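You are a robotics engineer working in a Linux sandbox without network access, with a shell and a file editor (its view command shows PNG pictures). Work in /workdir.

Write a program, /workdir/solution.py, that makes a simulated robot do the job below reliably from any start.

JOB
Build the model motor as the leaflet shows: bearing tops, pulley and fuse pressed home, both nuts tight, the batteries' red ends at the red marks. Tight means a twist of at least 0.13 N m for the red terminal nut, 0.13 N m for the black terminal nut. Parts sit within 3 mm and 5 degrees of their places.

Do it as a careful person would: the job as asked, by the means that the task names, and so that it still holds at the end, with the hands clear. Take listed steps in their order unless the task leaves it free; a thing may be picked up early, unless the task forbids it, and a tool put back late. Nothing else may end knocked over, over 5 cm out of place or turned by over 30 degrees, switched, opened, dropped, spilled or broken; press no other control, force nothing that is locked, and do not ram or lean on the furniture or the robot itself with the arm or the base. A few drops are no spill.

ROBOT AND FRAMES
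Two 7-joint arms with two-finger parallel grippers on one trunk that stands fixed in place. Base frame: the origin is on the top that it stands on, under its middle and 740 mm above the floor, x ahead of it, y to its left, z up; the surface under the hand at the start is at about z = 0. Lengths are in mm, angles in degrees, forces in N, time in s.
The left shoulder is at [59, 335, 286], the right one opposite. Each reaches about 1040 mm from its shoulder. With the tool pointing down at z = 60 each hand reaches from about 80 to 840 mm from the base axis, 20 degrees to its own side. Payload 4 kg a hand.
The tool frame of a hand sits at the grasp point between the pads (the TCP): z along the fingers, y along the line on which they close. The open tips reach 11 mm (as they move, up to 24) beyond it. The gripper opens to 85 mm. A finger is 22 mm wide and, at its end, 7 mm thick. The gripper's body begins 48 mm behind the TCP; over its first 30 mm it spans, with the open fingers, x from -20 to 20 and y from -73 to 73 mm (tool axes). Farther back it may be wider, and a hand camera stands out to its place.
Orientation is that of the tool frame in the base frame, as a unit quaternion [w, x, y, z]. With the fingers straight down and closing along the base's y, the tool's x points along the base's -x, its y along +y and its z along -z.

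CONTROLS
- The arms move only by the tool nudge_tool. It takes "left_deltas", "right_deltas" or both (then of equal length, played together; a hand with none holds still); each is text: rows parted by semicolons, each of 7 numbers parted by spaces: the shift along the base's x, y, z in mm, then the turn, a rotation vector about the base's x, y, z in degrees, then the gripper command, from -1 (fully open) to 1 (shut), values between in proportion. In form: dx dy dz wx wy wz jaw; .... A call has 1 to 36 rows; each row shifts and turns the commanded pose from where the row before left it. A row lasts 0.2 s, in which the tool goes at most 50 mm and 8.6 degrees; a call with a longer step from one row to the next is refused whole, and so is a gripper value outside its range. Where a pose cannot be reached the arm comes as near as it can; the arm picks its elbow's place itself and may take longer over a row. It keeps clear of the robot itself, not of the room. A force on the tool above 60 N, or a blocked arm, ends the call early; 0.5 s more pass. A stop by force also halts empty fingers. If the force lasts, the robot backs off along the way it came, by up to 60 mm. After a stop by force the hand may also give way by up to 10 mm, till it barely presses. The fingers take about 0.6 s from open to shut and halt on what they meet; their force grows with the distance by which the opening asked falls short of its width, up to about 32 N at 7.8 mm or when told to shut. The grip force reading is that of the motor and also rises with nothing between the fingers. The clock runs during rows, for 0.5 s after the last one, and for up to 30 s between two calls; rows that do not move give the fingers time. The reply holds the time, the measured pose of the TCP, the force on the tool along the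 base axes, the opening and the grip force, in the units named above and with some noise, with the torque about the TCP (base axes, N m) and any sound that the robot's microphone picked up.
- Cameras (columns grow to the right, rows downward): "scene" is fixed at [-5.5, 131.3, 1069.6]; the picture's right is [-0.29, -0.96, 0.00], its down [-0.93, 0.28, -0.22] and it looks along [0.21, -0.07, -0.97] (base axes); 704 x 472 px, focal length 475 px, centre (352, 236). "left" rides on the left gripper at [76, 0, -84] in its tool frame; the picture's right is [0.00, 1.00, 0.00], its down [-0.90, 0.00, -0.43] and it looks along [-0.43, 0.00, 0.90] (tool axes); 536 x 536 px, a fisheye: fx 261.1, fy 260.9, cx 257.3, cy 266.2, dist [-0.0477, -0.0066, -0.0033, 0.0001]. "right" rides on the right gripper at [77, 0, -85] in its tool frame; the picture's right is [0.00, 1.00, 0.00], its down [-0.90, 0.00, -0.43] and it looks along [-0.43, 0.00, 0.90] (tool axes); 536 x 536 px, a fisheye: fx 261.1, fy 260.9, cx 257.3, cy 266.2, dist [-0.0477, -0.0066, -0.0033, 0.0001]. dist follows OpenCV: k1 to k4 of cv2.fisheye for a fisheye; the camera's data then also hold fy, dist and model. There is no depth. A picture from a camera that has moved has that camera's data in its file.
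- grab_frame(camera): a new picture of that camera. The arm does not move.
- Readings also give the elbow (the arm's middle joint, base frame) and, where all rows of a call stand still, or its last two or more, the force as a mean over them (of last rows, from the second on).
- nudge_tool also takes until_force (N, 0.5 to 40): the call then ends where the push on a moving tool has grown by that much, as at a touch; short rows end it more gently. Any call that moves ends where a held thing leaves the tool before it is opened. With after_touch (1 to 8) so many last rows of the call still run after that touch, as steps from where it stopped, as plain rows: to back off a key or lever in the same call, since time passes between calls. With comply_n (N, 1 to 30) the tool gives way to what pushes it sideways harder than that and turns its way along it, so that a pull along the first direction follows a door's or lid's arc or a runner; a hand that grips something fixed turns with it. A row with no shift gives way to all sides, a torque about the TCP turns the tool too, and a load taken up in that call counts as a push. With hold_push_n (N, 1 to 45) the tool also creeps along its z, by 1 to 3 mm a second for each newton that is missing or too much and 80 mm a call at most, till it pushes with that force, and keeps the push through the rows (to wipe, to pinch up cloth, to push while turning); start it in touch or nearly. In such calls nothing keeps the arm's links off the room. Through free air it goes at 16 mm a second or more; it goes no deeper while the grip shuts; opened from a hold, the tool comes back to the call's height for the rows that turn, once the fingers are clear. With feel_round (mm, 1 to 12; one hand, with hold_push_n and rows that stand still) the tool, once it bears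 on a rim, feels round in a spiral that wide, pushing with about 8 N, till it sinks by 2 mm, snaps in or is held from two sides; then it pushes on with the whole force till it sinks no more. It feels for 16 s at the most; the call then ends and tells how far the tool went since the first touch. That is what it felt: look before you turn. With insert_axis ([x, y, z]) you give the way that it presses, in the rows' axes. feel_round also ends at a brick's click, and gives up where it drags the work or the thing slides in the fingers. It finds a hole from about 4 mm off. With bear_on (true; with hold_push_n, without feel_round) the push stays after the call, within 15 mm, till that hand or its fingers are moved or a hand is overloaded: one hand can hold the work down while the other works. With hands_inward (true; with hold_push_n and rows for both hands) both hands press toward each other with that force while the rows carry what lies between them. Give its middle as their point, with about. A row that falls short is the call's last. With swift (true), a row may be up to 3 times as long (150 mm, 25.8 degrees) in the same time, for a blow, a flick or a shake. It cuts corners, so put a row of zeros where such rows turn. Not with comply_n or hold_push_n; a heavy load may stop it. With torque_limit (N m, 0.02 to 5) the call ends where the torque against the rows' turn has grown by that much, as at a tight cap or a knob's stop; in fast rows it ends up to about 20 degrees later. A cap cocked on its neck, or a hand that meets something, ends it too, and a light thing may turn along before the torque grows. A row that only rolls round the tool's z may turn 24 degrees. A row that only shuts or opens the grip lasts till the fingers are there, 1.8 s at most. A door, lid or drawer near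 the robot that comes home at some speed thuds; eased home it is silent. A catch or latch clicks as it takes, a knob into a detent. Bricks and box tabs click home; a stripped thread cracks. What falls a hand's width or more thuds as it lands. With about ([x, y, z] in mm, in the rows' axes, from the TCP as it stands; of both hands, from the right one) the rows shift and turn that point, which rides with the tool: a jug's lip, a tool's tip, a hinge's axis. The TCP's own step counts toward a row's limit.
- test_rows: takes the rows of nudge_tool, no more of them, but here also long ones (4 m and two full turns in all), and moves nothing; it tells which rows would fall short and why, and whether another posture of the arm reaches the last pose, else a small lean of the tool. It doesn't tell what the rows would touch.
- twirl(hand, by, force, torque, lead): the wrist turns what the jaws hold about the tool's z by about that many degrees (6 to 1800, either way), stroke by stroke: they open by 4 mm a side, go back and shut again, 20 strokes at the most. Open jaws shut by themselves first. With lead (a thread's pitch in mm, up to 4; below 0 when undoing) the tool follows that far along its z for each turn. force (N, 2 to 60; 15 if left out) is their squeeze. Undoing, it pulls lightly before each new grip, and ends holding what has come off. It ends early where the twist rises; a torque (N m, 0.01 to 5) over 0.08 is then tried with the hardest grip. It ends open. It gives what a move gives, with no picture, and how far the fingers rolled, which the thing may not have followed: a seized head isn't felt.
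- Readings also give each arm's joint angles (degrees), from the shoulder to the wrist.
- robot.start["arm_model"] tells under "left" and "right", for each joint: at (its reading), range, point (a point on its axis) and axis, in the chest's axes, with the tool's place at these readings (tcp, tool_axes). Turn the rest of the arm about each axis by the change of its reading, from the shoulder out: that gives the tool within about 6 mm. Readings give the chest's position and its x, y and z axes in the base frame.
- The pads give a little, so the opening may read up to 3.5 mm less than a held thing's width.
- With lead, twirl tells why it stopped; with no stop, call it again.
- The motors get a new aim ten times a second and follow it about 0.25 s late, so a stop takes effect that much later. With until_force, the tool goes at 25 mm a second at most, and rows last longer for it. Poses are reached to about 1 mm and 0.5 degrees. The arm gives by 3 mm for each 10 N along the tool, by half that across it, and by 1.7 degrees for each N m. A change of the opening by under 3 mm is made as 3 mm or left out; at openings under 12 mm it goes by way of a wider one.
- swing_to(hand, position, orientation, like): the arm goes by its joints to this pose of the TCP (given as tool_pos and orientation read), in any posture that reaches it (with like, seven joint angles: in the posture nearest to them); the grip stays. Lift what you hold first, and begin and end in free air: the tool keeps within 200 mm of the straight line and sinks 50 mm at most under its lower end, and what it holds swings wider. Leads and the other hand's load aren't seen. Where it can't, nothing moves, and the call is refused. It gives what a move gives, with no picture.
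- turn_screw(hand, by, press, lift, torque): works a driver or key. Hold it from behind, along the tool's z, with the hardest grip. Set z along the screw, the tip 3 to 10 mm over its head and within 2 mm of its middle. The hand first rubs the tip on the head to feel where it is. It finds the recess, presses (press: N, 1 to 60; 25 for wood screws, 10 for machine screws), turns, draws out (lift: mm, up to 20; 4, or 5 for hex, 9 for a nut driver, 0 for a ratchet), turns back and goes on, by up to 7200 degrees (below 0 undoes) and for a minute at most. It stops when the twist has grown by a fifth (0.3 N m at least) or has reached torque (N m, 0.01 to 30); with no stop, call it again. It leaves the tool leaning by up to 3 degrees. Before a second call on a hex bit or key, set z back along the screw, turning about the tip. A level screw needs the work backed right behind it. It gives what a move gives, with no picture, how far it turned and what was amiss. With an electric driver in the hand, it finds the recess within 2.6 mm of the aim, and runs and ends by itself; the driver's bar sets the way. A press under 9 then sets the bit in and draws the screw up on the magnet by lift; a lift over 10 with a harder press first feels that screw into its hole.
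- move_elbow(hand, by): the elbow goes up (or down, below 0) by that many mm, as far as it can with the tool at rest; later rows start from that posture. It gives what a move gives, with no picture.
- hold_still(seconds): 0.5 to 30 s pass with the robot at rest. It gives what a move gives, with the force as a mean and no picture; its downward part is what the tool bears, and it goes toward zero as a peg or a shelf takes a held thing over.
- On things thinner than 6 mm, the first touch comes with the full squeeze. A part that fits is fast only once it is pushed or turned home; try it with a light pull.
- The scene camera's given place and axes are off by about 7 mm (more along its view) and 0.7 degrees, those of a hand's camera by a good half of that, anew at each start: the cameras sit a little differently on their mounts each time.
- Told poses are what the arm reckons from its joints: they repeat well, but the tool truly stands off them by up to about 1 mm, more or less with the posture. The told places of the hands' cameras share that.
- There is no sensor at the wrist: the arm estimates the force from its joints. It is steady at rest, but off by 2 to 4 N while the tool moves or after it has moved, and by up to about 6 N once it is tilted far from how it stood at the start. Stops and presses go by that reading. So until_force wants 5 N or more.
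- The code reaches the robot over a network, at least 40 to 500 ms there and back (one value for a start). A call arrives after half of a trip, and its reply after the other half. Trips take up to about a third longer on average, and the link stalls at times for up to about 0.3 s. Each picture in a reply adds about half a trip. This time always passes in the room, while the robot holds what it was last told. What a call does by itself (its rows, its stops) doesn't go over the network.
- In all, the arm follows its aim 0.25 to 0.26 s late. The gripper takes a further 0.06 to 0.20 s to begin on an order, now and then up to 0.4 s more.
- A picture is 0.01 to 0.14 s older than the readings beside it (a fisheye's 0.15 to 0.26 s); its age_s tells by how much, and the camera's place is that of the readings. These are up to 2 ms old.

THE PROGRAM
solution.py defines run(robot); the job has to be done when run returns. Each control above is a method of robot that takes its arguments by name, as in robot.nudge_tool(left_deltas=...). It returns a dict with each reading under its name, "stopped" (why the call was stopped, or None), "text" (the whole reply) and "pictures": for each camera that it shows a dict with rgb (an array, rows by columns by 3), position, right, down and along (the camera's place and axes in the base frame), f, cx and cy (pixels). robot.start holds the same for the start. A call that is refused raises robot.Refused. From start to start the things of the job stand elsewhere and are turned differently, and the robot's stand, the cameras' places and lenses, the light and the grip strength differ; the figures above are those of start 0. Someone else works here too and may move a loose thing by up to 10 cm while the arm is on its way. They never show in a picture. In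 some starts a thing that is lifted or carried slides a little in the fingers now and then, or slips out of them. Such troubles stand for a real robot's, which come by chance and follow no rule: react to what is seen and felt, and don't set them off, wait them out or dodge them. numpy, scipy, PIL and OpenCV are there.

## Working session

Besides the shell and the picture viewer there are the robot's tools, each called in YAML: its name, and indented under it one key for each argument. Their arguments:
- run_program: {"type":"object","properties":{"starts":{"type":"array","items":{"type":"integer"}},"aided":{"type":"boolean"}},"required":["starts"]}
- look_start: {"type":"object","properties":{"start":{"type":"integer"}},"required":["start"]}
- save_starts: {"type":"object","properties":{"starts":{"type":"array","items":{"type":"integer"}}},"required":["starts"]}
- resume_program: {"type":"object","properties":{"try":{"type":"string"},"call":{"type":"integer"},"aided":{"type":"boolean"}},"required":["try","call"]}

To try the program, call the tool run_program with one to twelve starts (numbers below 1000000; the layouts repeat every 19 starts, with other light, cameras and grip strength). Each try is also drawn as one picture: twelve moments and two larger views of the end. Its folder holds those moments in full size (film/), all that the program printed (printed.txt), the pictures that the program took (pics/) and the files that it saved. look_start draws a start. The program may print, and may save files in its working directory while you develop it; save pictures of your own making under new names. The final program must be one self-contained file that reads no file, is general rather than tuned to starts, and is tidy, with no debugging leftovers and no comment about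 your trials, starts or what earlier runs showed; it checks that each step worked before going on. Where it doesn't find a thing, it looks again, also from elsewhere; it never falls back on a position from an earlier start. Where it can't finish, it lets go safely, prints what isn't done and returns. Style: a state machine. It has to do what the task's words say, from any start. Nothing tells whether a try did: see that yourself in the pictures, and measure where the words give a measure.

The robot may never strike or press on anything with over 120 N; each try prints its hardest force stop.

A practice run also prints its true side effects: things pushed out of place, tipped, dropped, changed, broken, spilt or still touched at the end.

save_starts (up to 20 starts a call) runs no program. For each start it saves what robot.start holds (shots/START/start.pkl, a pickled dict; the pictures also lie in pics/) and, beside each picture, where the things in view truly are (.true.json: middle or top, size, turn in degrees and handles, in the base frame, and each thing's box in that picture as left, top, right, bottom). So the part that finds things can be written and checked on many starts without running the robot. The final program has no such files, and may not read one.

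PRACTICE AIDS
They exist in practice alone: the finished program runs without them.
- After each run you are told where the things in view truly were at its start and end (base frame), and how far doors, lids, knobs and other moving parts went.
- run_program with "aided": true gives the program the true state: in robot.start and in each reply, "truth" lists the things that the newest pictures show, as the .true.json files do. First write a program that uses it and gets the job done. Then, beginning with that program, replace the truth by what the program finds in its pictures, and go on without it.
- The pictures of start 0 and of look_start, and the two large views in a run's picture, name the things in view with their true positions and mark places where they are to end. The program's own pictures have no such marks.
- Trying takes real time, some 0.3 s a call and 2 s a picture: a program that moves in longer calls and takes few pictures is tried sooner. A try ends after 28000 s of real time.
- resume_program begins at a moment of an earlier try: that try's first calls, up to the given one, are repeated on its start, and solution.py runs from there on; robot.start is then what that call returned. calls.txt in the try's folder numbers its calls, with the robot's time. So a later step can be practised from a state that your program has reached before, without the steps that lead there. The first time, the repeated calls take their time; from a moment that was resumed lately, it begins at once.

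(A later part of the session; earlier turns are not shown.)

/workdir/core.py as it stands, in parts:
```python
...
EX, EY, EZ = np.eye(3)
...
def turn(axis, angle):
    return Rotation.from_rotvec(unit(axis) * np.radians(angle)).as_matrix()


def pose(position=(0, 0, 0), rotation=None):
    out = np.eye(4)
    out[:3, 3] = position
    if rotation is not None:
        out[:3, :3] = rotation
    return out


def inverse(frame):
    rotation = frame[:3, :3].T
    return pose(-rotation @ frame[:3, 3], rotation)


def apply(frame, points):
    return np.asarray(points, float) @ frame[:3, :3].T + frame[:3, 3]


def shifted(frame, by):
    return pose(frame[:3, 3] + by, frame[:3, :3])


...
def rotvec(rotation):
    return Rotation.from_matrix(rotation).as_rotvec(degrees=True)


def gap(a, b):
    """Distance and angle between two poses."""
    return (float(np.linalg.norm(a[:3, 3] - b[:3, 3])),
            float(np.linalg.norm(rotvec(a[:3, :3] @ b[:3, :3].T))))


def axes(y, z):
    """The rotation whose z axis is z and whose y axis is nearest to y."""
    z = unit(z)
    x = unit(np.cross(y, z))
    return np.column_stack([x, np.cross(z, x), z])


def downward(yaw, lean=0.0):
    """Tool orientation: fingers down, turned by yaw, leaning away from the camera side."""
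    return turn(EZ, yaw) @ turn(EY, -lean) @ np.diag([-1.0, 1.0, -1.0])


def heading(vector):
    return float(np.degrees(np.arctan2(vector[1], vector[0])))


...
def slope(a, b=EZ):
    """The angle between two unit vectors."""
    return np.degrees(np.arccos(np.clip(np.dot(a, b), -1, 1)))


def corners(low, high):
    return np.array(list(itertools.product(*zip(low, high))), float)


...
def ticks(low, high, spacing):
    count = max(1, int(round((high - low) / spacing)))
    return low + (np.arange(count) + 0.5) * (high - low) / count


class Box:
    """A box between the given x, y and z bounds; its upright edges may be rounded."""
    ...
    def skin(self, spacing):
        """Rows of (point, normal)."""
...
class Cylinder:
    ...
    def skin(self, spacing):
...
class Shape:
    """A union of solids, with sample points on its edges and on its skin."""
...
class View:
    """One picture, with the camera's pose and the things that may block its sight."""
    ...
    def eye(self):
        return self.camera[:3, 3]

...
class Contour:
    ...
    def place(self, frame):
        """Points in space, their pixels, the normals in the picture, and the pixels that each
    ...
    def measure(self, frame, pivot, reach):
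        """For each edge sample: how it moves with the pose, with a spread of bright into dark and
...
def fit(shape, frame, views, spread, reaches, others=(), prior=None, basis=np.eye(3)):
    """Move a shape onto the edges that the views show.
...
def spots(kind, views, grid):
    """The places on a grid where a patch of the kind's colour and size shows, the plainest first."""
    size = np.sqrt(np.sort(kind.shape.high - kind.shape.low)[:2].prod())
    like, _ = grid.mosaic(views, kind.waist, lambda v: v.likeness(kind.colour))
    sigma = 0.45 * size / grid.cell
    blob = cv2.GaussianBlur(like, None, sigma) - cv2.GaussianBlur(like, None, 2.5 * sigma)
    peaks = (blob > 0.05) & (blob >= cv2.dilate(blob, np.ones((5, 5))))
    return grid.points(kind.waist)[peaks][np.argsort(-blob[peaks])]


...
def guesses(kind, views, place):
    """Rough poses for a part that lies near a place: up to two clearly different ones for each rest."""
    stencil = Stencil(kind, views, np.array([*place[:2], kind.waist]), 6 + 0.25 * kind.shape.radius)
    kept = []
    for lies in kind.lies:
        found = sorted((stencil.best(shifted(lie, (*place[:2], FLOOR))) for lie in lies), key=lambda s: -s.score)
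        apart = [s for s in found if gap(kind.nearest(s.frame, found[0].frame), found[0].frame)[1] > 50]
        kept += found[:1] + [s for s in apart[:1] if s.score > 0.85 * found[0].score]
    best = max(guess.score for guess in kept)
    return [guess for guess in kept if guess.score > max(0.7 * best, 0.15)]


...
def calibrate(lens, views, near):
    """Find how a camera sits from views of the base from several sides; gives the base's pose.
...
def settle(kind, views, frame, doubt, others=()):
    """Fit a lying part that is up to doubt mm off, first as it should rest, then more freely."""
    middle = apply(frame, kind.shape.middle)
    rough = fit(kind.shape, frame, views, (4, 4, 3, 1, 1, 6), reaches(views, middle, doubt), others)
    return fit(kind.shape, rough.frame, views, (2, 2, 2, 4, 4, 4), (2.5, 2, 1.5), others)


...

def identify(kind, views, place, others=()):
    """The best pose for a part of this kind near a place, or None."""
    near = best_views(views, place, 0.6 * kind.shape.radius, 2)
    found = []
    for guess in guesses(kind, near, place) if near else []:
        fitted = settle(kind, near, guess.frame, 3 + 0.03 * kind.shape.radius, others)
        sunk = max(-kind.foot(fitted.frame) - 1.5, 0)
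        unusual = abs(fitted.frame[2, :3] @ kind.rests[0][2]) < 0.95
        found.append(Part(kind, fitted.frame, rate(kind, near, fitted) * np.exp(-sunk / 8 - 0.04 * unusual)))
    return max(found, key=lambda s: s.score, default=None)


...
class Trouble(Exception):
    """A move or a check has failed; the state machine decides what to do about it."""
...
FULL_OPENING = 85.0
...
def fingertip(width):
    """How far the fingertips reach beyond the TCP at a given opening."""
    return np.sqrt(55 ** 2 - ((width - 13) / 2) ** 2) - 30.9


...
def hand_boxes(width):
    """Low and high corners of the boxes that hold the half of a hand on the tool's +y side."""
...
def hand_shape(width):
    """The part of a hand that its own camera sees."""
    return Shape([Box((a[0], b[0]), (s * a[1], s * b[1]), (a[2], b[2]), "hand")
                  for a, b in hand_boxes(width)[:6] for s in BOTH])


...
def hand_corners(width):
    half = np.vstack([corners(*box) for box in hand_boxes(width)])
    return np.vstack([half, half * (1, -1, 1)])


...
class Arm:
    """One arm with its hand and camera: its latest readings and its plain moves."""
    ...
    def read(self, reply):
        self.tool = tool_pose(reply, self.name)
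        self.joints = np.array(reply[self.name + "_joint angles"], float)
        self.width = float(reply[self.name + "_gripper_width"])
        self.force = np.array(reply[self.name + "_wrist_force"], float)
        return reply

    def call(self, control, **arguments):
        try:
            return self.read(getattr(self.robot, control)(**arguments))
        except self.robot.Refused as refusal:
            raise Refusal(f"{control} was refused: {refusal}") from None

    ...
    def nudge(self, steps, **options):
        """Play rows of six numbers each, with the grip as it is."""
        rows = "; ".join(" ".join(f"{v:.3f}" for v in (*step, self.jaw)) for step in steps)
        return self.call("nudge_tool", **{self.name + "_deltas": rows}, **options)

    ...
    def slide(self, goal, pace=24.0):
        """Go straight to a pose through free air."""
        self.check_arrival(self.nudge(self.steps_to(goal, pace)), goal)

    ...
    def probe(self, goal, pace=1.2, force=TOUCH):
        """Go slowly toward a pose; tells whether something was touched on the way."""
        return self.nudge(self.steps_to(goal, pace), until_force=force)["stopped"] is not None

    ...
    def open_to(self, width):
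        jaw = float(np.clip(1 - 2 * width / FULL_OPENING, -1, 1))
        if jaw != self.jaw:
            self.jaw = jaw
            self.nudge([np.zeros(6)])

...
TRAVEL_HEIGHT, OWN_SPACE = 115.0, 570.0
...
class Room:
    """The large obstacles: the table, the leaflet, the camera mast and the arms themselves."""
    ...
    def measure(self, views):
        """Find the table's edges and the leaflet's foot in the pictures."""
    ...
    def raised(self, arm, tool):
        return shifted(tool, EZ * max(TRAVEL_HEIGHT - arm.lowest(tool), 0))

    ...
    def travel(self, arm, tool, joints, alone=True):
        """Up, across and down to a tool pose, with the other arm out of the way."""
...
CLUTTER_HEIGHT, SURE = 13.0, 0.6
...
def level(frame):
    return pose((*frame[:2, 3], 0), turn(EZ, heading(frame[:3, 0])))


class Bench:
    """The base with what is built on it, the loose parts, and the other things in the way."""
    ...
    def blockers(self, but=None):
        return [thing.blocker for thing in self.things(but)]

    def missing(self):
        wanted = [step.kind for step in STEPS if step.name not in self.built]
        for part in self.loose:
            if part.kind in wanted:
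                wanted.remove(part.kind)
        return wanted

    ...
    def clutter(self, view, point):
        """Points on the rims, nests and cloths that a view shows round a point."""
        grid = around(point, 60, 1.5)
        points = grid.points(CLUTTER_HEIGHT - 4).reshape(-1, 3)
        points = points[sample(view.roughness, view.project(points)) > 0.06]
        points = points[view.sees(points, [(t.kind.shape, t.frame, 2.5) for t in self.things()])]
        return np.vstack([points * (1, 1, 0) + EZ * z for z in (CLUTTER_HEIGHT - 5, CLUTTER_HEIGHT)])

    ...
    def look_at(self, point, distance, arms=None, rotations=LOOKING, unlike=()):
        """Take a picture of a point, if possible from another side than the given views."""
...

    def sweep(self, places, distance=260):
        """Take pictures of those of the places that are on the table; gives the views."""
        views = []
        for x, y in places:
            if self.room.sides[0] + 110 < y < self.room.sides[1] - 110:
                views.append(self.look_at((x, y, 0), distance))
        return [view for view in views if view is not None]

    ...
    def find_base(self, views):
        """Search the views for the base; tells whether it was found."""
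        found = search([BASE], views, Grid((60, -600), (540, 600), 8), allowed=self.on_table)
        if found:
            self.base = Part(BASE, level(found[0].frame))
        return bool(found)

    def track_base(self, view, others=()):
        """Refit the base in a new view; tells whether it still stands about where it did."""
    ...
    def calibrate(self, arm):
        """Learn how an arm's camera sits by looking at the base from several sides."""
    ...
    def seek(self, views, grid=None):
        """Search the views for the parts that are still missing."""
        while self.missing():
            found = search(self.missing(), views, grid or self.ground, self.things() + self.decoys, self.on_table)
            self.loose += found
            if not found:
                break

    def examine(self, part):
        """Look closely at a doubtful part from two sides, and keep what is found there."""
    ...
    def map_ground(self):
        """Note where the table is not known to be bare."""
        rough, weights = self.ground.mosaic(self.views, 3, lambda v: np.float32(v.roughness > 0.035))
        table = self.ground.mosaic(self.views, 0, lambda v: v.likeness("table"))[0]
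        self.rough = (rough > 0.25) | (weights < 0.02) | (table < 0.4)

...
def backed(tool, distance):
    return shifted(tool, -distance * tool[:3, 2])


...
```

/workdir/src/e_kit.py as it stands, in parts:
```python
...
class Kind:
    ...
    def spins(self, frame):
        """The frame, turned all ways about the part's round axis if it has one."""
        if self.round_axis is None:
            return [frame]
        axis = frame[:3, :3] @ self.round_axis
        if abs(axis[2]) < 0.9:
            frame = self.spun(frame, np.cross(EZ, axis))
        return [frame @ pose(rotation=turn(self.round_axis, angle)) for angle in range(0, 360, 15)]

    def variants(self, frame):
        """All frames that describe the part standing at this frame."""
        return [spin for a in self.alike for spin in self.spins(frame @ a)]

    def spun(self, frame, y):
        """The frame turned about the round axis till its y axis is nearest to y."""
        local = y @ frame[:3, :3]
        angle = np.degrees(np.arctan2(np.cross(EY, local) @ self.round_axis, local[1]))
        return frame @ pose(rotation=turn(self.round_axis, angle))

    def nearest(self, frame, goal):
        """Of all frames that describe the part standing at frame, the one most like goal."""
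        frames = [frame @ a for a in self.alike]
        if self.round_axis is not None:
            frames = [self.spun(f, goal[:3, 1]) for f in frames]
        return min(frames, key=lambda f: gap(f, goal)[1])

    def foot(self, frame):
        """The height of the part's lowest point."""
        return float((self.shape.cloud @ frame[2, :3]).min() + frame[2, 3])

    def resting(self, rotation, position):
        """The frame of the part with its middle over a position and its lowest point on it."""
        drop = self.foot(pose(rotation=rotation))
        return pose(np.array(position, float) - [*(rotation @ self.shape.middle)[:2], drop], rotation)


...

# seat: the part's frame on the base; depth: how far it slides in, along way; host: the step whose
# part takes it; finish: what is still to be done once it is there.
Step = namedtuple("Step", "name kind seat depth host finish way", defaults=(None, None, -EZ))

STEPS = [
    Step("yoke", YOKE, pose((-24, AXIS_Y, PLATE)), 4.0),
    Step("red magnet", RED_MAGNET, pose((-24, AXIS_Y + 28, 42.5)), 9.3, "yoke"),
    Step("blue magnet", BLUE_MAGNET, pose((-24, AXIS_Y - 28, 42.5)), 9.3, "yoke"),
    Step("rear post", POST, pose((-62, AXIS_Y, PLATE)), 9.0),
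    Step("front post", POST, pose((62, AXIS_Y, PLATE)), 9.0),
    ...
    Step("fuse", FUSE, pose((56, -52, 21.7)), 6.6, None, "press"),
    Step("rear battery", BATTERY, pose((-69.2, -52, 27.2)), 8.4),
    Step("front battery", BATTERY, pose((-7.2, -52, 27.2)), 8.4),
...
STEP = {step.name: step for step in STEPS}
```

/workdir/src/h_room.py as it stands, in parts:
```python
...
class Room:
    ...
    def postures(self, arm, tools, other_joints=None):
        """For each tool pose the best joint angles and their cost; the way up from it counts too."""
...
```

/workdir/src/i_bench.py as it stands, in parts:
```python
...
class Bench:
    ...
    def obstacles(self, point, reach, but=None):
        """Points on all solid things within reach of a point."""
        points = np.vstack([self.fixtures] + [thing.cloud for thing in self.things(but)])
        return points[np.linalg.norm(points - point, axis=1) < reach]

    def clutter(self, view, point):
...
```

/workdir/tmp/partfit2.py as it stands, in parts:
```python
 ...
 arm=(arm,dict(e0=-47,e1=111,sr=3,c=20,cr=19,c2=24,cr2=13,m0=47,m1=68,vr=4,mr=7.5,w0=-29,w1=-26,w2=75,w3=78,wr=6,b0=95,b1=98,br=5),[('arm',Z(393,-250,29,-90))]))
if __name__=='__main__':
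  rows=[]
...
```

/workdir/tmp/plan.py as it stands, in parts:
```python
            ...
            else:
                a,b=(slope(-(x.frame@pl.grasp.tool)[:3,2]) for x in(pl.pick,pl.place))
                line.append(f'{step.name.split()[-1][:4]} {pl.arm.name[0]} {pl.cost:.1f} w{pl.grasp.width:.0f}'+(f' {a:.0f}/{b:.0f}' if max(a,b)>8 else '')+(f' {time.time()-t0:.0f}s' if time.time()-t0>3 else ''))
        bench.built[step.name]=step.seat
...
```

```bash
cd /workdir && cat > src/j_grasp.py <<'EOF'


# ---------------------------------------------------------------------------
# Choosing a grasp that suits both the place where a part lies and the place where it goes
# ---------------------------------------------------------------------------

# A bearing is one orientation of the tool in a part's frame, with many places for the TCP.
Bearing = namedtuple("Bearing", "rotation width places costs")
Stand = namedtuple("Stand", "frame opening joints")
Plan = namedtuple("Plan", "cost arm grasp width pick place")

HOVER, STEEPEST, AMPLE = 45.0, 67.0, 6.0
NOTHING = np.zeros((0, 3))


def clearances(rotation, places, width, points):
    """The hand's distance from the points, up to AMPLE, for TCP places in the plane between its pads."""
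    local, shifts = (points - places[0]) @ rotation, (places - places[0]) @ rotation
    x, y, z = local[:, 0], np.abs(local[:, 1]), local[:, 2]
    (x0, _, z0), (x1, _, z1) = shifts.min(0) - AMPLE, shifts.max(0) + AMPLE
    least = np.full(len(places), AMPLE)
    for low, high in hand_boxes(round(2 * width) / 2):
        near = ((z < high[2] + z1) & (z > low[2] + z0) & (y > low[1] - AMPLE) & (y < high[1] + AMPLE)
                & (x < high[0] + x1) & (x > low[0] + x0))
        if near.any():
            middle, half = (low + high) / 2, (high - low) / 2
            out = np.maximum(np.abs(x[near] - middle[0] - shifts[:, :1]) - half[0],
                             np.abs(z[near] - middle[2] - shifts[:, 2:]) - half[2])
            least = np.minimum(least, np.maximum(out, np.abs(y[near] - middle[1]) - half[1]).min(1))
    return least


@lru_cache(None)
def bearings(kind):
    """The ways to hold a part, costed by how firm each is."""
    found, centre = [], kind.shape.skin[0].mean(0)
    for (axis, *bounds), sign, angle in itertools.product(kind.grips, BOTH, range(0, 360, 15)):
        low, high = np.array(bounds, float).T
        middle, width = (low + high) / 2, high[axis] - low[axis]
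        face = np.array(list(itertools.product(
            *([middle[k]] if k == axis else ticks(low[k], high[k], (high - low).max() / 20) for k in range(3)))))
        y = sign * np.eye(3)[axis]
        rotation = axes(y, turn(y, angle) @ EZ)
        x, _, z = ((face - middle) @ rotation).T
        offset, depth = (a.reshape(-1, 1) for a in np.meshgrid(
            np.linspace(-1, 1, 17) * (x.max() + 7), np.geomspace(2.6, min(np.ptp(z) + 8, 22), 16)))
        inside = np.minimum(PAD_HALF_WIDTH - np.abs(x - offset), z.min() + depth - z)
        share = (inside > 0) / np.maximum((inside > 0).sum(1, keepdims=True), 1)
        touch = share @ face
        spread = np.sqrt(np.maximum(share @ (face ** 2).sum(1) - (touch ** 2).sum(1), 0))
        costs = ((2.5 + 0.12 * np.linalg.norm((touch - centre)[:, :2], axis=1)) / (spread + 0.5)
                 + 0.025 * np.abs(share @ x - offset[:, 0]) + np.maximum(6 - inside.max(1), 0) / 8
                 + 0.002 * depth[:, 0] + max(width - 60, 0) / 40)
        places = middle + np.hstack([offset, 0 * offset, z.min() + depth - fingertip(width)]) @ rotation.T
        usable = (inside.max(1) > 2) & (clearances(rotation, places, width + 2, kind.shape.cloud) > 0)
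        if usable.any():
            found.append(Bearing(rotation, width, places[usable], costs[usable]))
    return found


class Station:
    """One end of a carry: the frames that the part may have there, and what is in the way.

    path gives the shifts of the open hand on its way there, from the direction of its fingers."""

    def __init__(self, room, frames, floor, points, clutter, plays, path):
        self.room, self.frames, self.floor = room, np.array(frames), floor
        self.points, self.clutter, self.plays, self.path = points, clutter, plays, path

    def leaning(self, bearing):
        """For each frame, a cost for a tool that does not point straight down; inf if it leans too far."""
        camera_side, closing, fingers = (self.frames[:, 2, :3] @ bearing.rotation).T
        lean = np.degrees(np.arccos(np.clip(-fingers, -1, 1)))
        cost = 0.8 * (lean / 45) ** 2 + lean / 300 + 4 * np.abs(closing) + 0.3 * np.maximum(-camera_side, 0)
        return np.where((lean < STEEPEST) & (np.abs(closing) < 0.45), cost, np.inf)

    def nearness(self, frame, bearing):
        """For each place of a bearing, a cost for nearness to other things, and the best opening."""
        rotation, places = frame[:3, :3] @ bearing.rotation, apply(frame, bearing.places)
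        lowest = (hand_corners(bearing.width) @ rotation[2]).min() + places[:, 2] - self.floor
        shut = clearances(rotation, places, bearing.width, self.points)
        swept = np.vstack([self.points - shift for shift in self.path(rotation[:, 2])])
        openings, costs = np.minimum(bearing.width + np.array(self.plays), FULL_OPENING), []
        for rank, opening in enumerate(openings):
            clear = np.minimum(shut, clearances(rotation, places, opening, swept))
            low = np.minimum(*(clearances(rotation, places, w, self.clutter) for w in (bearing.width, opening)))
            cost = (1.2 * (1 - clear / AMPLE) ** 2 + 1.5 * np.clip(1 - low / 2, 0, 1.5)
                    + 0.1 * np.maximum(2.5 - lowest, 0) + 0.15 * rank)
            costs.append(np.where((clear > 0.6) & (lowest > 0.6), cost, np.inf))
        return np.min(costs, 0), openings[np.argmin(costs, 0)]

    def stands(self, bearing, arms, limit):
        """For each arm: the least cost at each place of a bearing, and the stand that gives it."""
        leaning = self.leaning(bearing)
        frames, leaning = self.frames[leaning < limit], leaning[leaning < limit]
        tools = frames @ pose(bearing.places[bearing.costs.argmin()], bearing.rotation)
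        known, result = {}, {}
        for arm in arms if len(frames) else []:
            joints, strain = self.room.postures(arm, tools)
            least = leaning + 0.5 * strain
            costs, stands = np.full(len(bearing.costs), np.inf), np.full(len(bearing.costs), None)
            for i in np.argsort(least):
                if least[i] >= min(limit, (costs + bearing.costs - bearing.costs.min()).min() + 0.2):
                    break
                if i not in known:
                    known[i] = self.nearness(frames[i], bearing)
                for k in np.flatnonzero(least[i] + known[i][0] < costs):
                    costs[k], stands[k] = least[i] + known[i][0][k], Stand(frames[i], known[i][1][k], joints[i])
            if np.isfinite(costs).any():
                result[arm] = costs, stands
        return result


def plan_carry(kind, source, target, arms, limit=np.inf):
    """The cheapest plan to take a part from one station to another, or None."""
    options = [(b.costs.min(), source.leaning(b).min(), target.leaning(b).min(), b) for b in bearings(kind)]
    best = None
    for hold, lean_here, lean_there, bearing in sorted(options, key=lambda option: sum(option[:3])):
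        if hold + lean_here + lean_there >= limit:
            break
        there = target.stands(bearing, arms, limit - hold - lean_here)
        for arm, (costs, picks) in source.stands(bearing, list(there), limit - hold - lean_there).items():
            total = bearing.costs + costs + there[arm][0]
            k = total.argmin()
            if total[k] < limit:
                grasp = pose(bearing.places[k], bearing.rotation)
                best, limit = Plan(total[k], arm, grasp, bearing.width, picks[k], there[arm][1][k]), total[k] - 0.02
    return best


def pick_station(bench, part, clutter=NOTHING):
    """Where a part lies: the hand comes straight down, then along its fingers."""
    def path(fingers):
        return [0 * EZ, -HOVER / 2 * fingers, -HOVER * fingers, 30 * EZ - HOVER * fingers]
    return Station(bench.room, part.kind.variants(part.frame), max(part.kind.foot(part.frame), 0),
                   bench.obstacles(part.middle, 230, part), clutter, (14, 8), path)


def seat_station(bench, step):
    """Where a part goes on the motor: it comes along the step's way, and the hand leaves backward."""
    way, goal = bench.base.frame[:3, :3] @ step.way, bench.goal(step)

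    def path(fingers):
        return [0 * EZ, -25 * fingers, -(step.depth + 8) * way]
    return Station(bench.room, step.kind.spins(goal), 2.0, bench.obstacles(goal[:3, 3], 230, step),
                   NOTHING, (7,), path)


def table_station(bench, part, rest, spot):
    """A free spot where a part may be set down, turned any way."""
    def path(fingers):
        return [0 * EZ, -HOVER * fingers]
    frames = [part.kind.resting(turn(EZ, yaw) @ rest, spot) for yaw in range(0, 360, 15)]
    return Station(bench.room, frames, 1.0, bench.obstacles(spot, 230, part), NOTHING, (10,), path)
EOF
python - <<'EOF'
s=open('/workdir/src/i_bench.py').read()
s=s.replace('''        return points[np.linalg.norm(points - point, axis=1) < reach]
''','''        distances = np.linalg.norm(points - point, axis=1)
        points = points[(distances < reach) & (points[:, 2] > 0.2 * distances - 10)]
        points = points[np.argsort(-points[:, 2])]
        return points[np.unique(np.round(points / 2).astype(int) @ (1 << 24, 1 << 12, 1), return_index=True)[1]]
''').replace('"""Points on all solid things within reach of a point."""','"""Points on all solid things that a hand working at a point could meet."""')
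open('/workdir/src/i_bench.py','w').write(s)
EOF
sed -i 's/pl.grasp.tool/pl.grasp/; s/pl.grasp.width/pl.width/' tmp/plan.py; timeout 500 ./two tmp/plan.py; cat tmp/o0 tmp/o1 | wc -l
```

```text
010_start19 -24 15s yoke r 0.7 w17 | magn l 0.6 w10 | magn r 0.7 w10 | post l 0.5 w14 | post l 0.4 w14 | arma r 0.8 w8 | top r 2.4 w13 15/15 | front bearing top: NONE 0s | pull r 4.6 w32 44/45 | red side brush holder: NONE 1s | hold l 0.7 w16 | nut l 5.3 w18 48/45 | nut l 6.0 w18 30/60 | fuse l 8.4 w19 26/60 | batt r 1.5 w26 | front battery: NONE 2s
010_start21 -13 14s yoke r 0.8 w17 | magn l 0.9 w34 14/15 | magn r 0.4 w10 | post l 0.8 w14 15/15 | post l 0.4 w14 | top l 1.9 w33 14/15 | top l 1.9 w33 15/15 | pull l 3.3 w32 43/45 | hold l 0.6 w16 | hold l 0.4 w16 | nut l 3.3 w18 4s | nut l 4.4 w18 16/15 3s | fuse l 7.5 w19 45/45 | batt r 2.3 w26 15/15 | front battery: NONE 1s
010_start23 -175 11s yoke l 0.7 w17 | magn r 0.5 w10 | magn r 0.9 w10 17/15 | post l 0.3 w14 | post r 0.5 w32 | top r 2.2 w33 21/15 | top r 1.1 w13 | pull l 5.7 w32 45/47 | hold l 0.5 w16 | hold r 2.5 w16 15/15 | nut l 1.2 w18 | nut l 6.0 w18 35/30 3s | fuse: NONE 1s | batt r 1.4 w26 | front battery: NONE 1s
010_start26 173 11s yoke l 5.4 w77 33/60 | magn r 0.9 w34 | magn r 0.4 w10 | post l 0.3 w14 | post r 0.7 w32 13/15 | top r 2.8 w33 | top r 2.1 w13 16/15 | pull l 5.4 w32 45/47 | hold l 0.7 w16 | hold l 0.8 w16 | nut l 1.6 w18 17/15 | nut l 2.3 w18 | fuse: NONE 0s | batt r 1.3 w26 | front battery: NONE 1s
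010_start29 -99 9s yoke l 0.7 w17 | magn r 0.4 w10 | magn r 0.5 w10 | post l 0.5 w32 | post l 0.3 w14 | top l 1.2 w33 | front bearing top: NONE 0s | pull l 3.6 w32 44/45 | hold l 0.6 w16 | hold l 0.6 w16 | nut l 1.4 w18 | nut l 1.7 w18 | fuse: NONE 0s | batt r 1.6 w26 | front battery: NONE 2s
010_start31 13 11s yoke l 0.8 w77 | magn l 0.7 w10 | magn r 0.4 w10 | post l 0.5 w14 | post l 0.3 w14 | top l 1.6 w33 15/15 | front bearing top: NONE 0s | pull l 3.7 w32 43/45 | hold l 0.7 w16 | black side brush holder: NONE 0s | nut l 1.6 w18 | nut l 3.0 w18 14/15 | fuse l 7.1 w19 43/45 | batt l 7.8 w26 34/30 | front battery: NONE 2s
010_start20 167 14s yoke l 0.7 w17 | magn r 0.4 w10 | magn l 0.4 w10 | post l 0.6 w14 | post l 0.3 w14 | arma r 0.8 w8 | top r 1.7 w33 13/15 | top r 3.1 w13 | pull r 4.7 w32 44/47 | hold l 0.7 w16 16/15 | hold l 0.6 w16 | nut l 1.1 w18 | nut l 1.4 w18 | fuse: NONE 1s | batt r 2.7 w26 14/15 | front battery: NONE 2s
010_start22 -9 10s yoke l 0.7 w17 | magn l 0.4 w10 | magn l 0.4 w10 | post l 0.3 w14 | post r 0.3 w14 | arma r 1.0 w8 | top r 2.8 w33 11/15 | top r 3.2 w13 | pulley: NONE 1s | hold r 0.6 w16 | hold r 1.3 w16 16/15 | nut r 0.9 w18 | nut r 3.8 w18 14/15 3s | fuse r 7.2 w19 46/45 | batt l 1.3 w26 | front battery: NONE 1s
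010_start24 -178 12s yoke l 0.7 w17 | magn r 0.4 w10 | magn r 0.6 w10 | post l 0.3 w14 | post l 0.3 w14 | top r 2.3 w33 | top l 2.5 w13 | pulley: NONE 1s | hold l 0.6 w16 | hold l 0.6 w16 | nut l 1.2 w18 | nut l 5.7 w18 31/30 4s | fuse: NONE 0s | batt r 1.3 w26 | front battery: NONE 2s
010_start27 -11 12s yoke l 0.7 w17 | magn l 0.4 w10 | magn l 0.4 w10 | rear post: NONE 1s | post l 0.4 w14 | top r 2.9 w13 15/15 | top r 6.2 w33 45/30 | pulley: NONE 1s | hold r 0.9 w16 15/15 | hold l 0.5 w16 | nut l 2.2 w18 17/15 | nut l 6.4 w18 28/60 | fuse: NONE 1s | batt l 3.4 w26 14/15 | batt l 12.0 w26 57/60
010_start30 -62 10s yoke l 0.8 w40 | magn r 0.9 w10 15/15 | magn r 0.4 w10 | post l 1.4 w14 | post l 0.4 w32 | top l 2.2 w33 | top r 1.0 w13 | pull r 3.4 w32 44/45 | hold l 0.6 w16 | hold l 0.6 w16 | nut l 1.3 w18 15/15 | nut r 4.2 w18 24/15 3s | fuse l 6.6 w19 45/45 | batt r 1.7 w26 | front battery: NONE 2s
010_start32 -88 12s yoke l 0.7 w17 | magn r 0.4 w10 | magn r 0.4 w10 | post l 0.3 w14 | post r 0.4 w14 | top r 1.0 w33 | top l 1.8 w13 16/15 | pull r 4.4 w32 44/45 | hold l 0.7 w16 | hold l 0.4 w16 | nut r 6.1 w18 42/45 | nut r 4.2 w18 16/15 4s | fuse l 7.0 w19 43/45 | batt r 1.3 w26 | front battery: NONE 2s
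12
```

```bash
cd /workdir && python - <<'EOF'
s=open('src/e_kit.py').read()
s=s.replace('''        axis = frame[:3, :3] @ self.round_axis
        if abs(axis[2]) < 0.9:
            frame = self.spun(frame, np.cross(EZ, axis))
        return [frame @ pose(rotation=turn(self.round_axis, angle)) for angle in range(0, 360, 15)]
''','''        axis, angles = frame[:3, :3] @ self.round_axis, range(0, 360, 15)
        if abs(axis[2]) < 0.9:
            frame = self.spun(frame, np.cross(EZ, axis))
            angles = [a + b for a in (0, 180) for b in (0, 4, -4, 8, -8, 15, -15, 24, -24)]
        return [frame @ pose(rotation=turn(self.round_axis, angle)) for angle in angles]
''').replace('"""The frame, turned all ways about the part\'s round axis if it has one."""','"""The frame turned about the part\'s round axis, if it has one; a lying part keeps y near level."""')
s=s.replace('''# part takes it; finish: what is still to be done once it is there.
Step = namedtuple("Step", "name kind seat depth host finish way", defaults=(None, None, -EZ))''','''# part takes it; finish: what is still to be done once it is there; drop: how far short of its
# seat it is let go.
Step = namedtuple("Step", "name kind seat depth host finish way drop", defaults=(None, None, -EZ, 0.0))''').replace('27.2)), 8.4)','27.2)), 8.4, drop=2.0)')
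s=s.replace('''# seat: the part's frame''','''# The two stands that hold the armature in its tray, in the frame of the armature lying on them.
STANDS = Shape([Box((x - 4, x + 4), (-15, 15), (-24, 5), "dark") for x in (-36, 86)])

# seat: the part's frame''')
open('src/e_kit.py','w').write(s)
s=open('src/j_grasp.py').read()
s=s.replace('''    return Station(bench.room, step.kind.spins(goal), 2.0, bench.obstacles(goal[:3, 3], 230, step),
                   NOTHING, (7,), path)''','''    return Station(bench.room, step.kind.spins(shifted(goal, -step.drop * way)), 2.0,
                   bench.obstacles(goal[:3, 3], 230, step), NOTHING, (7,), path)''')
open('src/j_grasp.py','w').write(s)
s=open('src/f_search.py').read()
s=s.replace('''    return grid.points(kind.waist)[peaks][np.argsort(-blob[peaks])]''','''    alone = blob * (1 - cv2.GaussianBlur(like, None, 4 * sigma)) ** 3
    return grid.points(kind.waist)[peaks][np.argsort(-alone[peaks])]''')
open('src/f_search.py','w').write(s)
EOF
cat > build.py <<'EOF'
import glob,re,sys
def text(): return ''.join(open(f).read() for f in sorted(glob.glob('/workdir/src/*.py')))
def final(): return re.sub(r'(?m)^ *trace\(.*\n','',text())
if __name__=='__main__':
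    t=text()+'\n\ndef trace(*a): pass\n'
    if t!=open('/workdir/core.py').read(): open('/workdir/core.py','w').write(t)
    print(len(t.splitlines()),'lines')
EOF
cat > src/k_job.py <<'EOF'


# ---------------------------------------------------------------------------
# The job: a state machine whose states are methods that return the next state
# ---------------------------------------------------------------------------

SURVEYS = [
    [(340, 130), (130, 150), (320, 360), (340, -130), (130, -150), (320, -360), (330, -590), (150, -530)],
    [(430, 270), (230, 260), (160, 480), (400, 0), (430, -270), (220, -270), (230, -470), (430, -500)],
    [(520, 350), (330, 520), (60, 200), (150, 0), (60, -200), (520, -350), (250, -740), (500, -680)],
]
ATTEMPTS = 8


class Job:
    def __init__(self, robot):
        self.arms = [Arm(robot, "left"), Arm(robot, "right")]
        self.room = Room(self.arms)
        self.bench = Bench(self.room)
        self.done, self.failures = [], 0
        self.step = self.part = self.plan = self.spot = self.held = None

    def run(self, state):
        while state is not None:
            trace('state', self, state)
            try:
                state = state()
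            except Trouble as trouble:
                print(f"{self.step.name if self.step else 'survey'}: {trouble}")
                trace('TROUBLE', trouble)
                return

    # Finding the kit

    def survey(self):
        """Map the table, find the base, and calibrate both hand cameras on it."""
        bench = self.bench
        for places in SURVEYS:
            bench.sweep(places)
            self.room.measure(bench.views)
            if bench.find_base(bench.views):
                break
        else:
            raise Trouble("the base is not to be seen")
        for arm in sorted(self.arms, key=self.room.is_parked):
            bench.calibrate(arm)
        bench.sweep([place for place in places if abs(place[1]) > OWN_SPACE - 110], skip_seen=True)
        self.room.measure(bench.views)
        bench.map_ground()
        bench.seek(bench.views)
        return self.take_stock

    def take_stock(self):
        """Make sure of every loose part, looking again from elsewhere for those that are missing."""
        bench, places = self.bench, [place for survey in SURVEYS[1:] + SURVEYS[:1] for place in survey]
        for _ in range(40):
            trace('stock', [(p.kind.name, round(p.score, 2), np.round(p.middle)) for p in bench.loose if p.score < SURE], [k.name for k in bench.missing()])
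            doubtful = [part for part in bench.loose if part.score < SURE]
            if doubtful:
                bench.examine(doubtful[0])
            elif bench.missing() and places:
                bench.sweep(places[:4], 220)
                places = places[4:]
            else:
                break
            bench.seek(bench.views)
        return self.choose

    # Taking a part

    def choose(self):
        """Take the next step of the leaflet, and the loose part that suits it best."""
        self.step = next((step for step in STEPS if step.name not in self.done), None)
        if self.step is None:
            return None
        parts = [part for part in self.bench.loose if part.kind is self.step.kind]
        if not parts:
            raise Trouble("the part has not been found")
        plans = [(self.make_plan(part), part) for part in parts]
        (self.plan, self.spot), self.part = min(plans, key=lambda p: p[0][0].cost if p[0][0] else np.inf)
        return self.sight

    def make_plan(self, part, clutter=NOTHING, arms=None):
        """A plan to take a part to its seat, or else to a spot where it can be taken better."""
        bench, kind, arms = self.bench, part.kind, arms or self.arms
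        source = pick_station(bench, part, clutter)
        plan = plan_carry(kind, source, seat_station(bench, self.step), arms)
        trace('plan', kind.name, plan and (plan.arm.name, round(plan.cost, 2), plan.width, plan.pick.opening, [round(slope(-(s.frame @ plan.grasp)[:3, 2])) for s in (plan.pick, plan.place)], np.round(plan.grasp[:3, 3], 1)))
        return plan, None

    def sight(self):
        """Look at the part from above, and plan again from what is seen."""
        bench, part, plan = self.bench, self.part, self.plan
        yaw = heading((plan.pick.frame @ plan.grasp)[:3, 1]) - 90
        self.above = bench.look_at(part.middle, 165, [plan.arm], [downward(yaw + a, lean) for a in (0, 30, -30) for lean in (12, 0)])
        self.above = self.above or bench.look_at(part.middle, 165)
        self.refind([self.above])
        self.plan, self.spot = self.make_plan(part, bench.clutter(self.above, part.middle))
        if self.plan is None:
            raise Trouble("there is no way to take the part")
        return self.pick

    def refind(self, views):
        part = self.part
        found = identify(part.kind, views, part.middle, self.bench.blockers(part), part.frame)
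        trace('refind', found and (round(found.score, 2), np.round(found.middle, 1), np.round(gap(part.kind.nearest(found.frame, part.frame), part.frame), 1), round(slope(found.frame[:3, 2])), round(part.kind.foot(found.frame), 1)))
        if found is None or found.score < 0.4:
            raise Trouble("the part is not where it was")
        part.frame, part.score = found.frame, found.score

    def pick(self):
        """Hover over the part, measure it from there, and close the fingers on it."""
        bench, part, plan, arm = self.bench, self.part, self.plan, self.plan.arm
        self.room.travel(arm, backed(plan.pick.frame @ plan.grasp, HOVER), plan.pick.joints)
        view = bench.look(arm)
        self.refind([self.above, view])
        frame = part.kind.nearest(part.frame, plan.pick.frame)
        tool = frame @ plan.grasp
        arm.open_to(plan.pick.opening)
        arm.slide(backed(tool, 30))
        touched = arm.probe(tool, 3.0)
        trace('descent', touched, np.round(apply(inverse(tool), arm.tool[:3, 3]), 1), arm.force)
        if touched and gap(arm.tool, tool)[0] > 1.5:
            raise Trouble("a finger met something beside the part")
        before = arm.tool
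        arm.open_to(0)
        trace('closed', arm.width, plan.width, arm.force, np.round(apply(inverse(before), arm.tool[:3, 3]), 1))
        if not plan.width - 5 < arm.width < plan.width + 2:
            raise Trouble("the fingers did not close on the part")
        self.held = inverse(arm.tool) @ frame
        self.held[1, 3] = inverse(plan.grasp)[1, 3]
        bench.loose.remove(part)
        arm.load = apply(self.held, corners(part.kind.shape.low, part.kind.shape.high))
        arm.slide(shifted(arm.tool, 25 * EZ), 6)
        return self.carry

    # Putting it in place

    def check_hold(self, view):
        """Measure how the part sits in the hand."""
        arm, kind = self.plan.arm, self.part.kind
        start = arm.tool @ self.held
        found = fit(kind.shape, start, [view], (1.5, 0.3, 0.5, 1, 3, 1), (6, 4, 2.5, 1.5), basis=arm.tool[:3, :3])
        held = inverse(arm.tool) @ found.frame
        trace('hold', round(found.support, 2), np.round(apply(held, kind.shape.middle) - apply(self.held, kind.shape.middle), 2), np.round(rotvec(held[:3, :3] @ self.held[:3, :3].T), 1))
        self.held = held

    def observe(self):
        """One picture that shows both the held part and the base; gives the tool's pose at the seat."""
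        bench, arm, step = self.bench, self.plan.arm, self.step
        view = bench.look(arm)
        self.check_hold(view)
        before = bench.base.frame
        if not bench.track_base(view, [(step.kind.shape, arm.tool @ self.held, 1.0)]):
            raise Trouble("the base is not where it was")
        trace('base', np.round(bench.base.frame[:3, 3] - before[:3, 3], 2), np.round(rotvec(bench.base.frame[:3, :3] @ before[:3, :3].T), 2))
        goal = bench.goal(step)
        if step.kind.round_axis is not None:
            goal = step.kind.spun(goal, (arm.tool @ self.held)[:3, 1])
        return goal @ inverse(self.held)

    def carry(self):
        """Take the part over its seat and line it up."""
        arm, step, plan = self.plan.arm, self.step, self.plan
        way = self.bench.base.frame[:3, :3] @ step.way
        hover = shifted(plan.place.frame @ plan.grasp, -way * (step.depth + 7))
        self.room.travel(arm, self.room.raised(arm, hover), plan.place.joints)
        seated = self.observe()
        arm.slide(shifted(seated, -way * (step.depth + 7)), 12)
        return self.insert

    def insert(self):
        """Slide the part in, feeling for the opening if it lands on the rim."""
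        arm, step = self.plan.arm, self.step
        seated = self.observe()
        way = self.bench.base.frame[:3, :3] @ step.way

        def short():
            return float((seated[:3, 3] - arm.tool[:3, 3]) @ way)
        arm.slide(shifted(seated, -way * (step.depth + 3)), 2)
        trace('lined', np.round(arm.tool[:3, 3] - seated[:3, 3] + way * short(), 2), round(short() - step.depth, 1))
        touched = arm.probe(shifted(seated, way * (2 - 2 * step.drop)), 1.5)
        trace('probe', touched, round(short(), 1), 'of', step.depth, arm.force, np.round(arm.tool[:3, 3] - seated[:3, 3] + way * short(), 2))
        if short() > 1.5 + step.drop and step.finish != "screw":
            reply = arm.nudge([np.zeros(6)] * 3, hold_push_n=25 if step.finish else 8, feel_round=2.5, insert_axis=way.tolist())
            trace('feel', reply["stopped"], round(short(), 1), arm.force, np.round(arm.tool[:3, 3] - seated[:3, 3] + way * short(), 2), reply["text"][:300])
        if step.finish == "screw":
            reply = arm.call("twirl", hand=arm.name, by=1800, force=15, torque=0.16, lead=1.0)
            trace('twirl', round(short(), 1), reply["text"][:400])
        return self.release

    def release(self):
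        arm, step, bench = self.plan.arm, self.step, self.bench
        expected = arm.tool @ self.held
        arm.open_to(self.plan.place.opening)
        arm.load, self.held = NOTHING, None
        arm.slide(backed(arm.tool, HOVER), 8)
        arm.open_to(FULL_OPENING)
        bench.built[step.name] = inverse(bench.base.frame) @ expected
        view = bench.look(arm)
        bench.track_base(view)
        goal = step.kind.nearest(bench.goal(step), expected)
        found = fit(step.kind.shape, goal, [view], (1, 1, 1, 1, 1, 2), (5, 3, 2, 1.5), bench.blockers(step))
        bench.built[step.name] = inverse(bench.base.frame) @ step.kind.nearest(found.frame, bench.goal(step))
        trace('placed', round(found.support, 2), np.round(bench.built[step.name][:3, 3] - step.seat[:3, 3], 2), np.round(rotvec(bench.built[step.name][:3, :3] @ step.seat[:3, :3].T), 1))
        self.done.append(step.name)
        return self.choose


def run(robot):
    job = Job(robot)
    job.run(job.survey)
EOF
python - <<'EOF'
s=open('/workdir/src/f_search.py').read()
s=s.replace('''def identify(kind, views, place, others=()):
    """The best pose for a part of this kind near a place, or None."""''','''def identify(kind, views, place, others=(), known=None):
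    """The best pose for a part of this kind near a place, or None; a known frame is tried too."""''')
s=s.replace('''    for guess in guesses(kind, near, place) if near else []:
        fitted = settle(kind, near, guess.frame, 3 + 0.03 * kind.shape.radius, others)''','''    for frame in guesses(kind, near, place) + ([] if known is None else [known]) if near else []:
        fitted = settle(kind, near, frame, 3 + 0.03 * kind.shape.radius, others)''').replace('return [guess for guess in kept if','return [guess.frame for guess in kept if')
open('/workdir/src/f_search.py','w').write(s)
s=open('/workdir/src/i_bench.py').read()
s=s.replace('''    def sweep(self, places, distance=260):''','''    def sweep(self, places, distance=260, skip_seen=False):''').replace('''            if self.room.sides[0] + 110 < y < self.room.sides[1] - 110:
''','''            seen = skip_seen and any(np.hypot(*(v.eye[:2] - (x, y))) < 110 for v in self.views)
            if self.room.sides[0] + 110 < y < self.room.sides[1] - 110 and not seen:
''')
open('/workdir/src/i_bench.py','w').write(s)
EOF
cat > dev.py <<'EOF'
import sys,pickle,time,json,os,glob,traceback,io,zlib
import numpy as np
class Rec:
    """robot wrapper that records every call"""
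    def __init__(s,robot,n=0):
        s._r=robot; s.start=robot.start; s.Refused=robot.Refused; s.n=n; s.f=open('log.txt','w'); s.rec=open('rec.pkl','wb'); s.t0=time.time(); s.last=robot.start
        pickle.dump(('start',{},robot.start),s.rec)
    def log(s,*a):
        with np.printoptions(suppress=True,precision=2,legacy='1.25'): print(f'[{s.n} {time.time()-s.t0:.0f}s]',*a,file=s.f,flush=True)
    def __getattr__(s,name):
        if name.startswith('_'): raise AttributeError(name)
        def f(**k):
            try: r=getattr(s._r,name)(**k)
            except s.Refused as e:
                s.log('REFUSED',name,e); pickle.dump((name,k,('refused',str(e))),s.rec); raise
            s.n+=1
            q=r
            if r.get('pictures'): q=dict(r,pictures={c:dict(p,rgb=None) for c,p in r['pictures'].items()})
            pickle.dump((name,k,q,s.n),s.rec); s.rec.flush(); s.last=r
            return r
        return f
def kinds():
    import core
    return {k.name:k for k in vars(core).values() if isinstance(k,core.Kind)}
class Pk(pickle.Pickler):
    def persistent_id(s,o):
        import core
        if isinstance(o,Rec): return ('robot',)
        if isinstance(o,core.Kind): return ('kind',o.name)
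        if isinstance(o,core.Step): return ('step',o.name)
        if isinstance(o,core.View): return ('view',o.file,o.lens,o.blockers[0][1],o.width)
def view_from(file,lens,tool,width):
    import core,cv2
    p=json.load(open(file.replace('.png','.json'))); p['rgb']=cv2.imread(file)[:,:,::-1]
    v=core.View(p,lens,[(core.hand_shape(width),tool,1.0)]); v.file=file; v.width=width; return v
class Un(pickle.Unpickler):
    def persistent_load(s,p):
        import core
        if p[0]=='robot': return s.robot
        if p[0]=='kind': return kinds()[p[1]]
        if p[0]=='step': return core.STEP[p[1]]
        if p[1] not in s.cache: s.cache[p[1]]=view_from(*p[1:])
        return s.cache[p[1]]
def load(run,call,robot=None):
    u=Un(open(sorted(glob.glob(f'/workdir/runs/{run}/ck/{call:04d}_*.pkl'))[0],'rb')); u.robot=robot; u.cache={}; return u.load()
def main(robot,resume=None,state=None,hook=None):
    import core
    r=Rec(robot,resume[1] if resume else 0); os.makedirs('ck',exist_ok=True); os.makedirs('v',exist_ok=True); count=[0]
    look=core.Arm.look
    def look2(arm):
        import cv2
        v=look(arm); v.width=round(arm.width); v.file=os.path.abspath(f'v/{r.n:04d}.png'); p=r.last['pictures'][arm.name]
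        cv2.imwrite(v.file,np.ascontiguousarray(p['rgb'][:,:,::-1])); json.dump({k:np.asarray(x).tolist() for k,x in p.items() if k!='rgb'},open(v.file.replace('.png','.json'),'w')); return v
    core.Arm.look=look2
    def trace(*a):
        if a[0]=='state':
            job,st=a[1:]; count[0]+=1
            Pk(open(f'ck/{r.n:04d}_{count[0]:03d}.pkl','wb')).dump((job,st.__name__)); r.log('==',st.__name__,job.step and job.step.name)
            if hook: hook(job,st,r)
        else: r.log(*a)
    core.trace=trace
    try:
        if resume:
            job,name=load(*resume,r)
            for arm in job.arms: arm.read(robot.start) if arm.name+'_tool_pos' in robot.start else None
            st=state(job,r) if state else getattr(job,name)
        else: job=core.Job(r); st=job.survey
        job.run(st)
    except StopIteration: r.log('stopped by hook')
    except Exception: r.log(traceback.format_exc()); print('EXCEPTION')
def records(run):
    f=open(glob.glob(f'/workdir/runs/{run}*/rec.pkl')[0],'rb'); out=[]
    while True:
        try: out.append(pickle.load(f))
        except (EOFError,pickle.UnpicklingError): return out
EOF
cat > solution.py <<'EOF'
import sys; sys.path.insert(0,'/workdir')
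import dev
def run(robot): dev.main(robot)
EOF
python build.py
```

```text
1972 lines
```

run_program:
  starts: [20,21,32]
  aided: true

```text
start 20: the program ran to its end; ended at 187 s after 87 calls; force stops 0; side effects: none; picture: runs/011_start20/film.png
truly, at the start (base frame, mm): motor base middle [270.0, 41.0, 34.0], turned 167.0 degrees; steel yoke middle [434.0, 219.0, 28.0], turned -90.0 degrees; red magnet middle [305.0, 206.0, 20.0], turned -69.0 degrees; blue magnet middle [389.0, 372.0, 20.0], turned -5.0 degrees; bearing post middle [478.0, 273.0, 31.0], turned 84.0 degrees; bearing post middle [392.0, -223.0, 31.0], turned -109.0 degrees; wound armature middle [443.0, -232.0, 29.0], turned -97.0 degrees; brush holder middle [283.0, -160.0, 29.0], turned -90.0 degrees; brush holder middle [290.0, -329.0, 29.0], turned -18.0 degrees; fat green battery middle [83.0, 217.0, 13.0], turned 107.0 degrees; fat green battery middle [148.0, 254.0, 13.0], turned -8.0 degrees; bearing top middle [339.0, 263.0, 11.0], turned 150.0 degrees; bearing top middle [394.0, -169.0, 11.0], turned -85.0 degrees; orange pulley middle [389.0, -318.0, 12.0], turned 75.0 degrees; red terminal nut middle [310.0, -275.0, 12.0], turned -90.0 degrees; black terminal nut middle [239.0, -246.0, 12.0], turned 160.0 degrees
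truly, at the end (base frame, mm): motor base middle [270.0, 41.0, 34.0], turned 167.0 degrees; steel yoke middle [434.0, 219.0, 28.0], turned -90.0 degrees; red magnet middle [305.0, 206.0, 20.0], turned -69.0 degrees; blue magnet middle [389.0, 372.0, 20.0], turned -5.0 degrees; bearing post middle [478.0, 273.0, 31.0], turned 84.0 degrees; bearing post middle [392.0, -223.0, 31.0], turned -109.0 degrees; wound armature middle [443.0, -232.0, 29.0], turned -97.0 degrees; brush holder middle [283.0, -160.0, 29.0], turned -90.0 degrees; brush holder middle [290.0, -329.0, 29.0], turned -18.0 degrees; fat green battery middle [83.0, 217.0, 13.0], turned 107.0 degrees; fat green battery middle [148.0, 254.0, 13.0], turned -8.0 degrees; bearing top middle [339.0, 263.0, 11.0], turned 150.0 degrees; bearing top middle [394.0, -169.0, 11.0], turned -85.0 degrees; orange pulley middle [389.0, -318.0, 12.0], turned 75.0 degrees; red terminal nut middle [310.0, -275.0, 12.0], turned -90.0 degrees; black terminal nut middle [239.0, -246.0, 12.0], turned 160.0 degrees
EXCEPTION

start 21: the program ran to its end; ended at 144 s after 64 calls; force stops 0; side effects: none; picture: runs/011_start21/film.png
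truly, at the start (base frame, mm): motor base middle [209.0, 58.0, 34.0], turned -13.0 degrees; steel yoke middle [383.0, 278.0, 28.0], turned -90.0 degrees; red magnet middle [446.0, 462.0, 15.0], turned 175.0 degrees; blue magnet middle [270.0, 270.0, 20.0], turned 62.0 degrees; bearing post middle [357.0, 431.0, 31.0], turned 90.0 degrees; bearing post middle [329.0, -141.0, 31.0], turned 89.0 degrees; wound armature middle [393.0, -182.0, 29.0], turned -97.0 degrees; brush holder middle [233.0, -110.0, 29.0], turned -90.0 degrees; brush holder middle [233.0, -165.0, 29.0], turned -90.0 degrees; fat green battery middle [225.0, 375.0, 18.0], turned -90.0 degrees; fat green battery middle [68.0, 239.0, 13.0], turned 158.0 degrees; bearing top middle [301.0, 353.0, 11.0], turned -48.0 degrees; bearing top middle [281.0, -190.0, 11.0], turned 79.0 degrees; orange pulley middle [307.0, -252.0, 12.0], turned 21.0 degrees; red terminal nut middle [257.0, -301.0, 7.0], turned 93.0 degrees; black terminal nut middle [45.0, -228.0, 7.0], turned -8.0 degrees
truly, at the end (base frame, mm): motor base middle [209.0, 58.0, 34.0], turned -13.0 degrees; steel yoke middle [383.0, 278.0, 28.0], turned -90.0 degrees; red magnet middle [446.0, 462.0, 15.0], turned 175.0 degrees; blue magnet middle [270.0, 270.0, 20.0], turned 62.0 degrees; bearing post middle [357.0, 431.0, 31.0], turned 90.0 degrees; bearing post middle [329.0, -141.0, 31.0], turned 89.0 degrees; wound armature middle [393.0, -182.0, 29.0], turned -97.0 degrees; brush holder middle [233.0, -110.0, 29.0], turned -90.0 degrees; brush holder middle [233.0, -165.0, 29.0], turned -90.0 degrees; fat green battery middle [225.0, 375.0, 18.0], turned -90.0 degrees; fat green battery middle [68.0, 239.0, 13.0], turned 158.0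 degrees; bearing top middle [301.0, 353.0, 11.0], turned -48.0 degrees; bearing top middle [281.0, -190.0, 11.0], turned 79.0 degrees; orange pulley middle [307.0, -252.0, 12.0], turned 21.0 degrees; red terminal nut middle [257.0, -301.0, 7.0], turned 93.0 degrees; black terminal nut middle [45.0, -228.0, 7.0], turned -8.0 degrees
survey: the base is not to be seen

start 32: the program ran to its end; ended at 190 s after 97 calls; force stops 0; side effects: none; picture: runs/011_start32/film.png
truly, at the start (base frame, mm): motor base middle [283.0, -87.0, 34.0], turned -88.0 degrees; steel yoke middle [433.0, 128.0, 28.0], turned -90.0 degrees; red magnet middle [324.0, 259.0, 20.0], turned 100.0 degrees; blue magnet middle [342.0, 208.0, 20.0], turned -14.0 degrees; bearing post middle [416.0, 181.0, 31.0], turned -166.0 degrees; bearing post middle [393.0, -344.0, 31.0], turned -65.0 degrees; wound armature middle [443.0, -332.0, 29.0], turned -137.0 degrees; brush holder middle [284.0, -260.0, 29.0], turned -90.0 degrees; brush holder middle [284.0, -315.0, 29.0], turned -90.0 degrees; fat green battery middle [53.0, 240.0, 13.0], turned 157.0 degrees; fat green battery middle [275.0, 138.0, 18.0], turned -90.0 degrees; bearing top middle [312.0, 159.0, 11.0], turned 3.0 degrees; bearing top middle [347.0, -312.0, 11.0], turned -90.0 degrees; orange pulley middle [348.0, -388.0, 12.0], turned -99.0 degrees; red terminal nut middle [323.0, -522.0, 9.0], turned -89.0 degrees; black terminal nut middle [204.0, -450.0, 7.0], turned 158.0 degrees
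truly, at the end (base frame, mm): motor base middle [283.0, -87.0, 34.0], turned -88.0 degrees; steel yoke middle [433.0, 128.0, 28.0], turned -90.0 degrees; red magnet middle [324.0, 259.0, 20.0], turned 100.0 degrees; blue magnet middle [342.0, 208.0, 20.0], turned -14.0 degrees; bearing post middle [416.0, 181.0, 31.0], turned -166.0 degrees; bearing post middle [393.0, -344.0, 31.0], turned -65.0 degrees; wound armature middle [443.0, -332.0, 29.0], turned -137.0 degrees; brush holder middle [284.0, -260.0, 29.0], turned -90.0 degrees; brush holder middle [284.0, -315.0, 29.0], turned -90.0 degrees; fat green battery middle [53.0, 240.0, 13.0], turned 157.0 degrees; fat green battery middle [275.0, 138.0, 18.0], turned -90.0 degrees; bearing top middle [312.0, 159.0, 11.0], turned 3.0 degrees; bearing top middle [347.0, -312.0, 11.0], turned -90.0 degrees; orange pulley middle [348.0, -388.0, 12.0], turned -99.0 degrees; red terminal nut middle [323.0, -522.0, 9.0], turned -89.0 degrees; black terminal nut middle [204.0, -450.0, 7.0], turned 158.0 degrees
EXCEPTION
```

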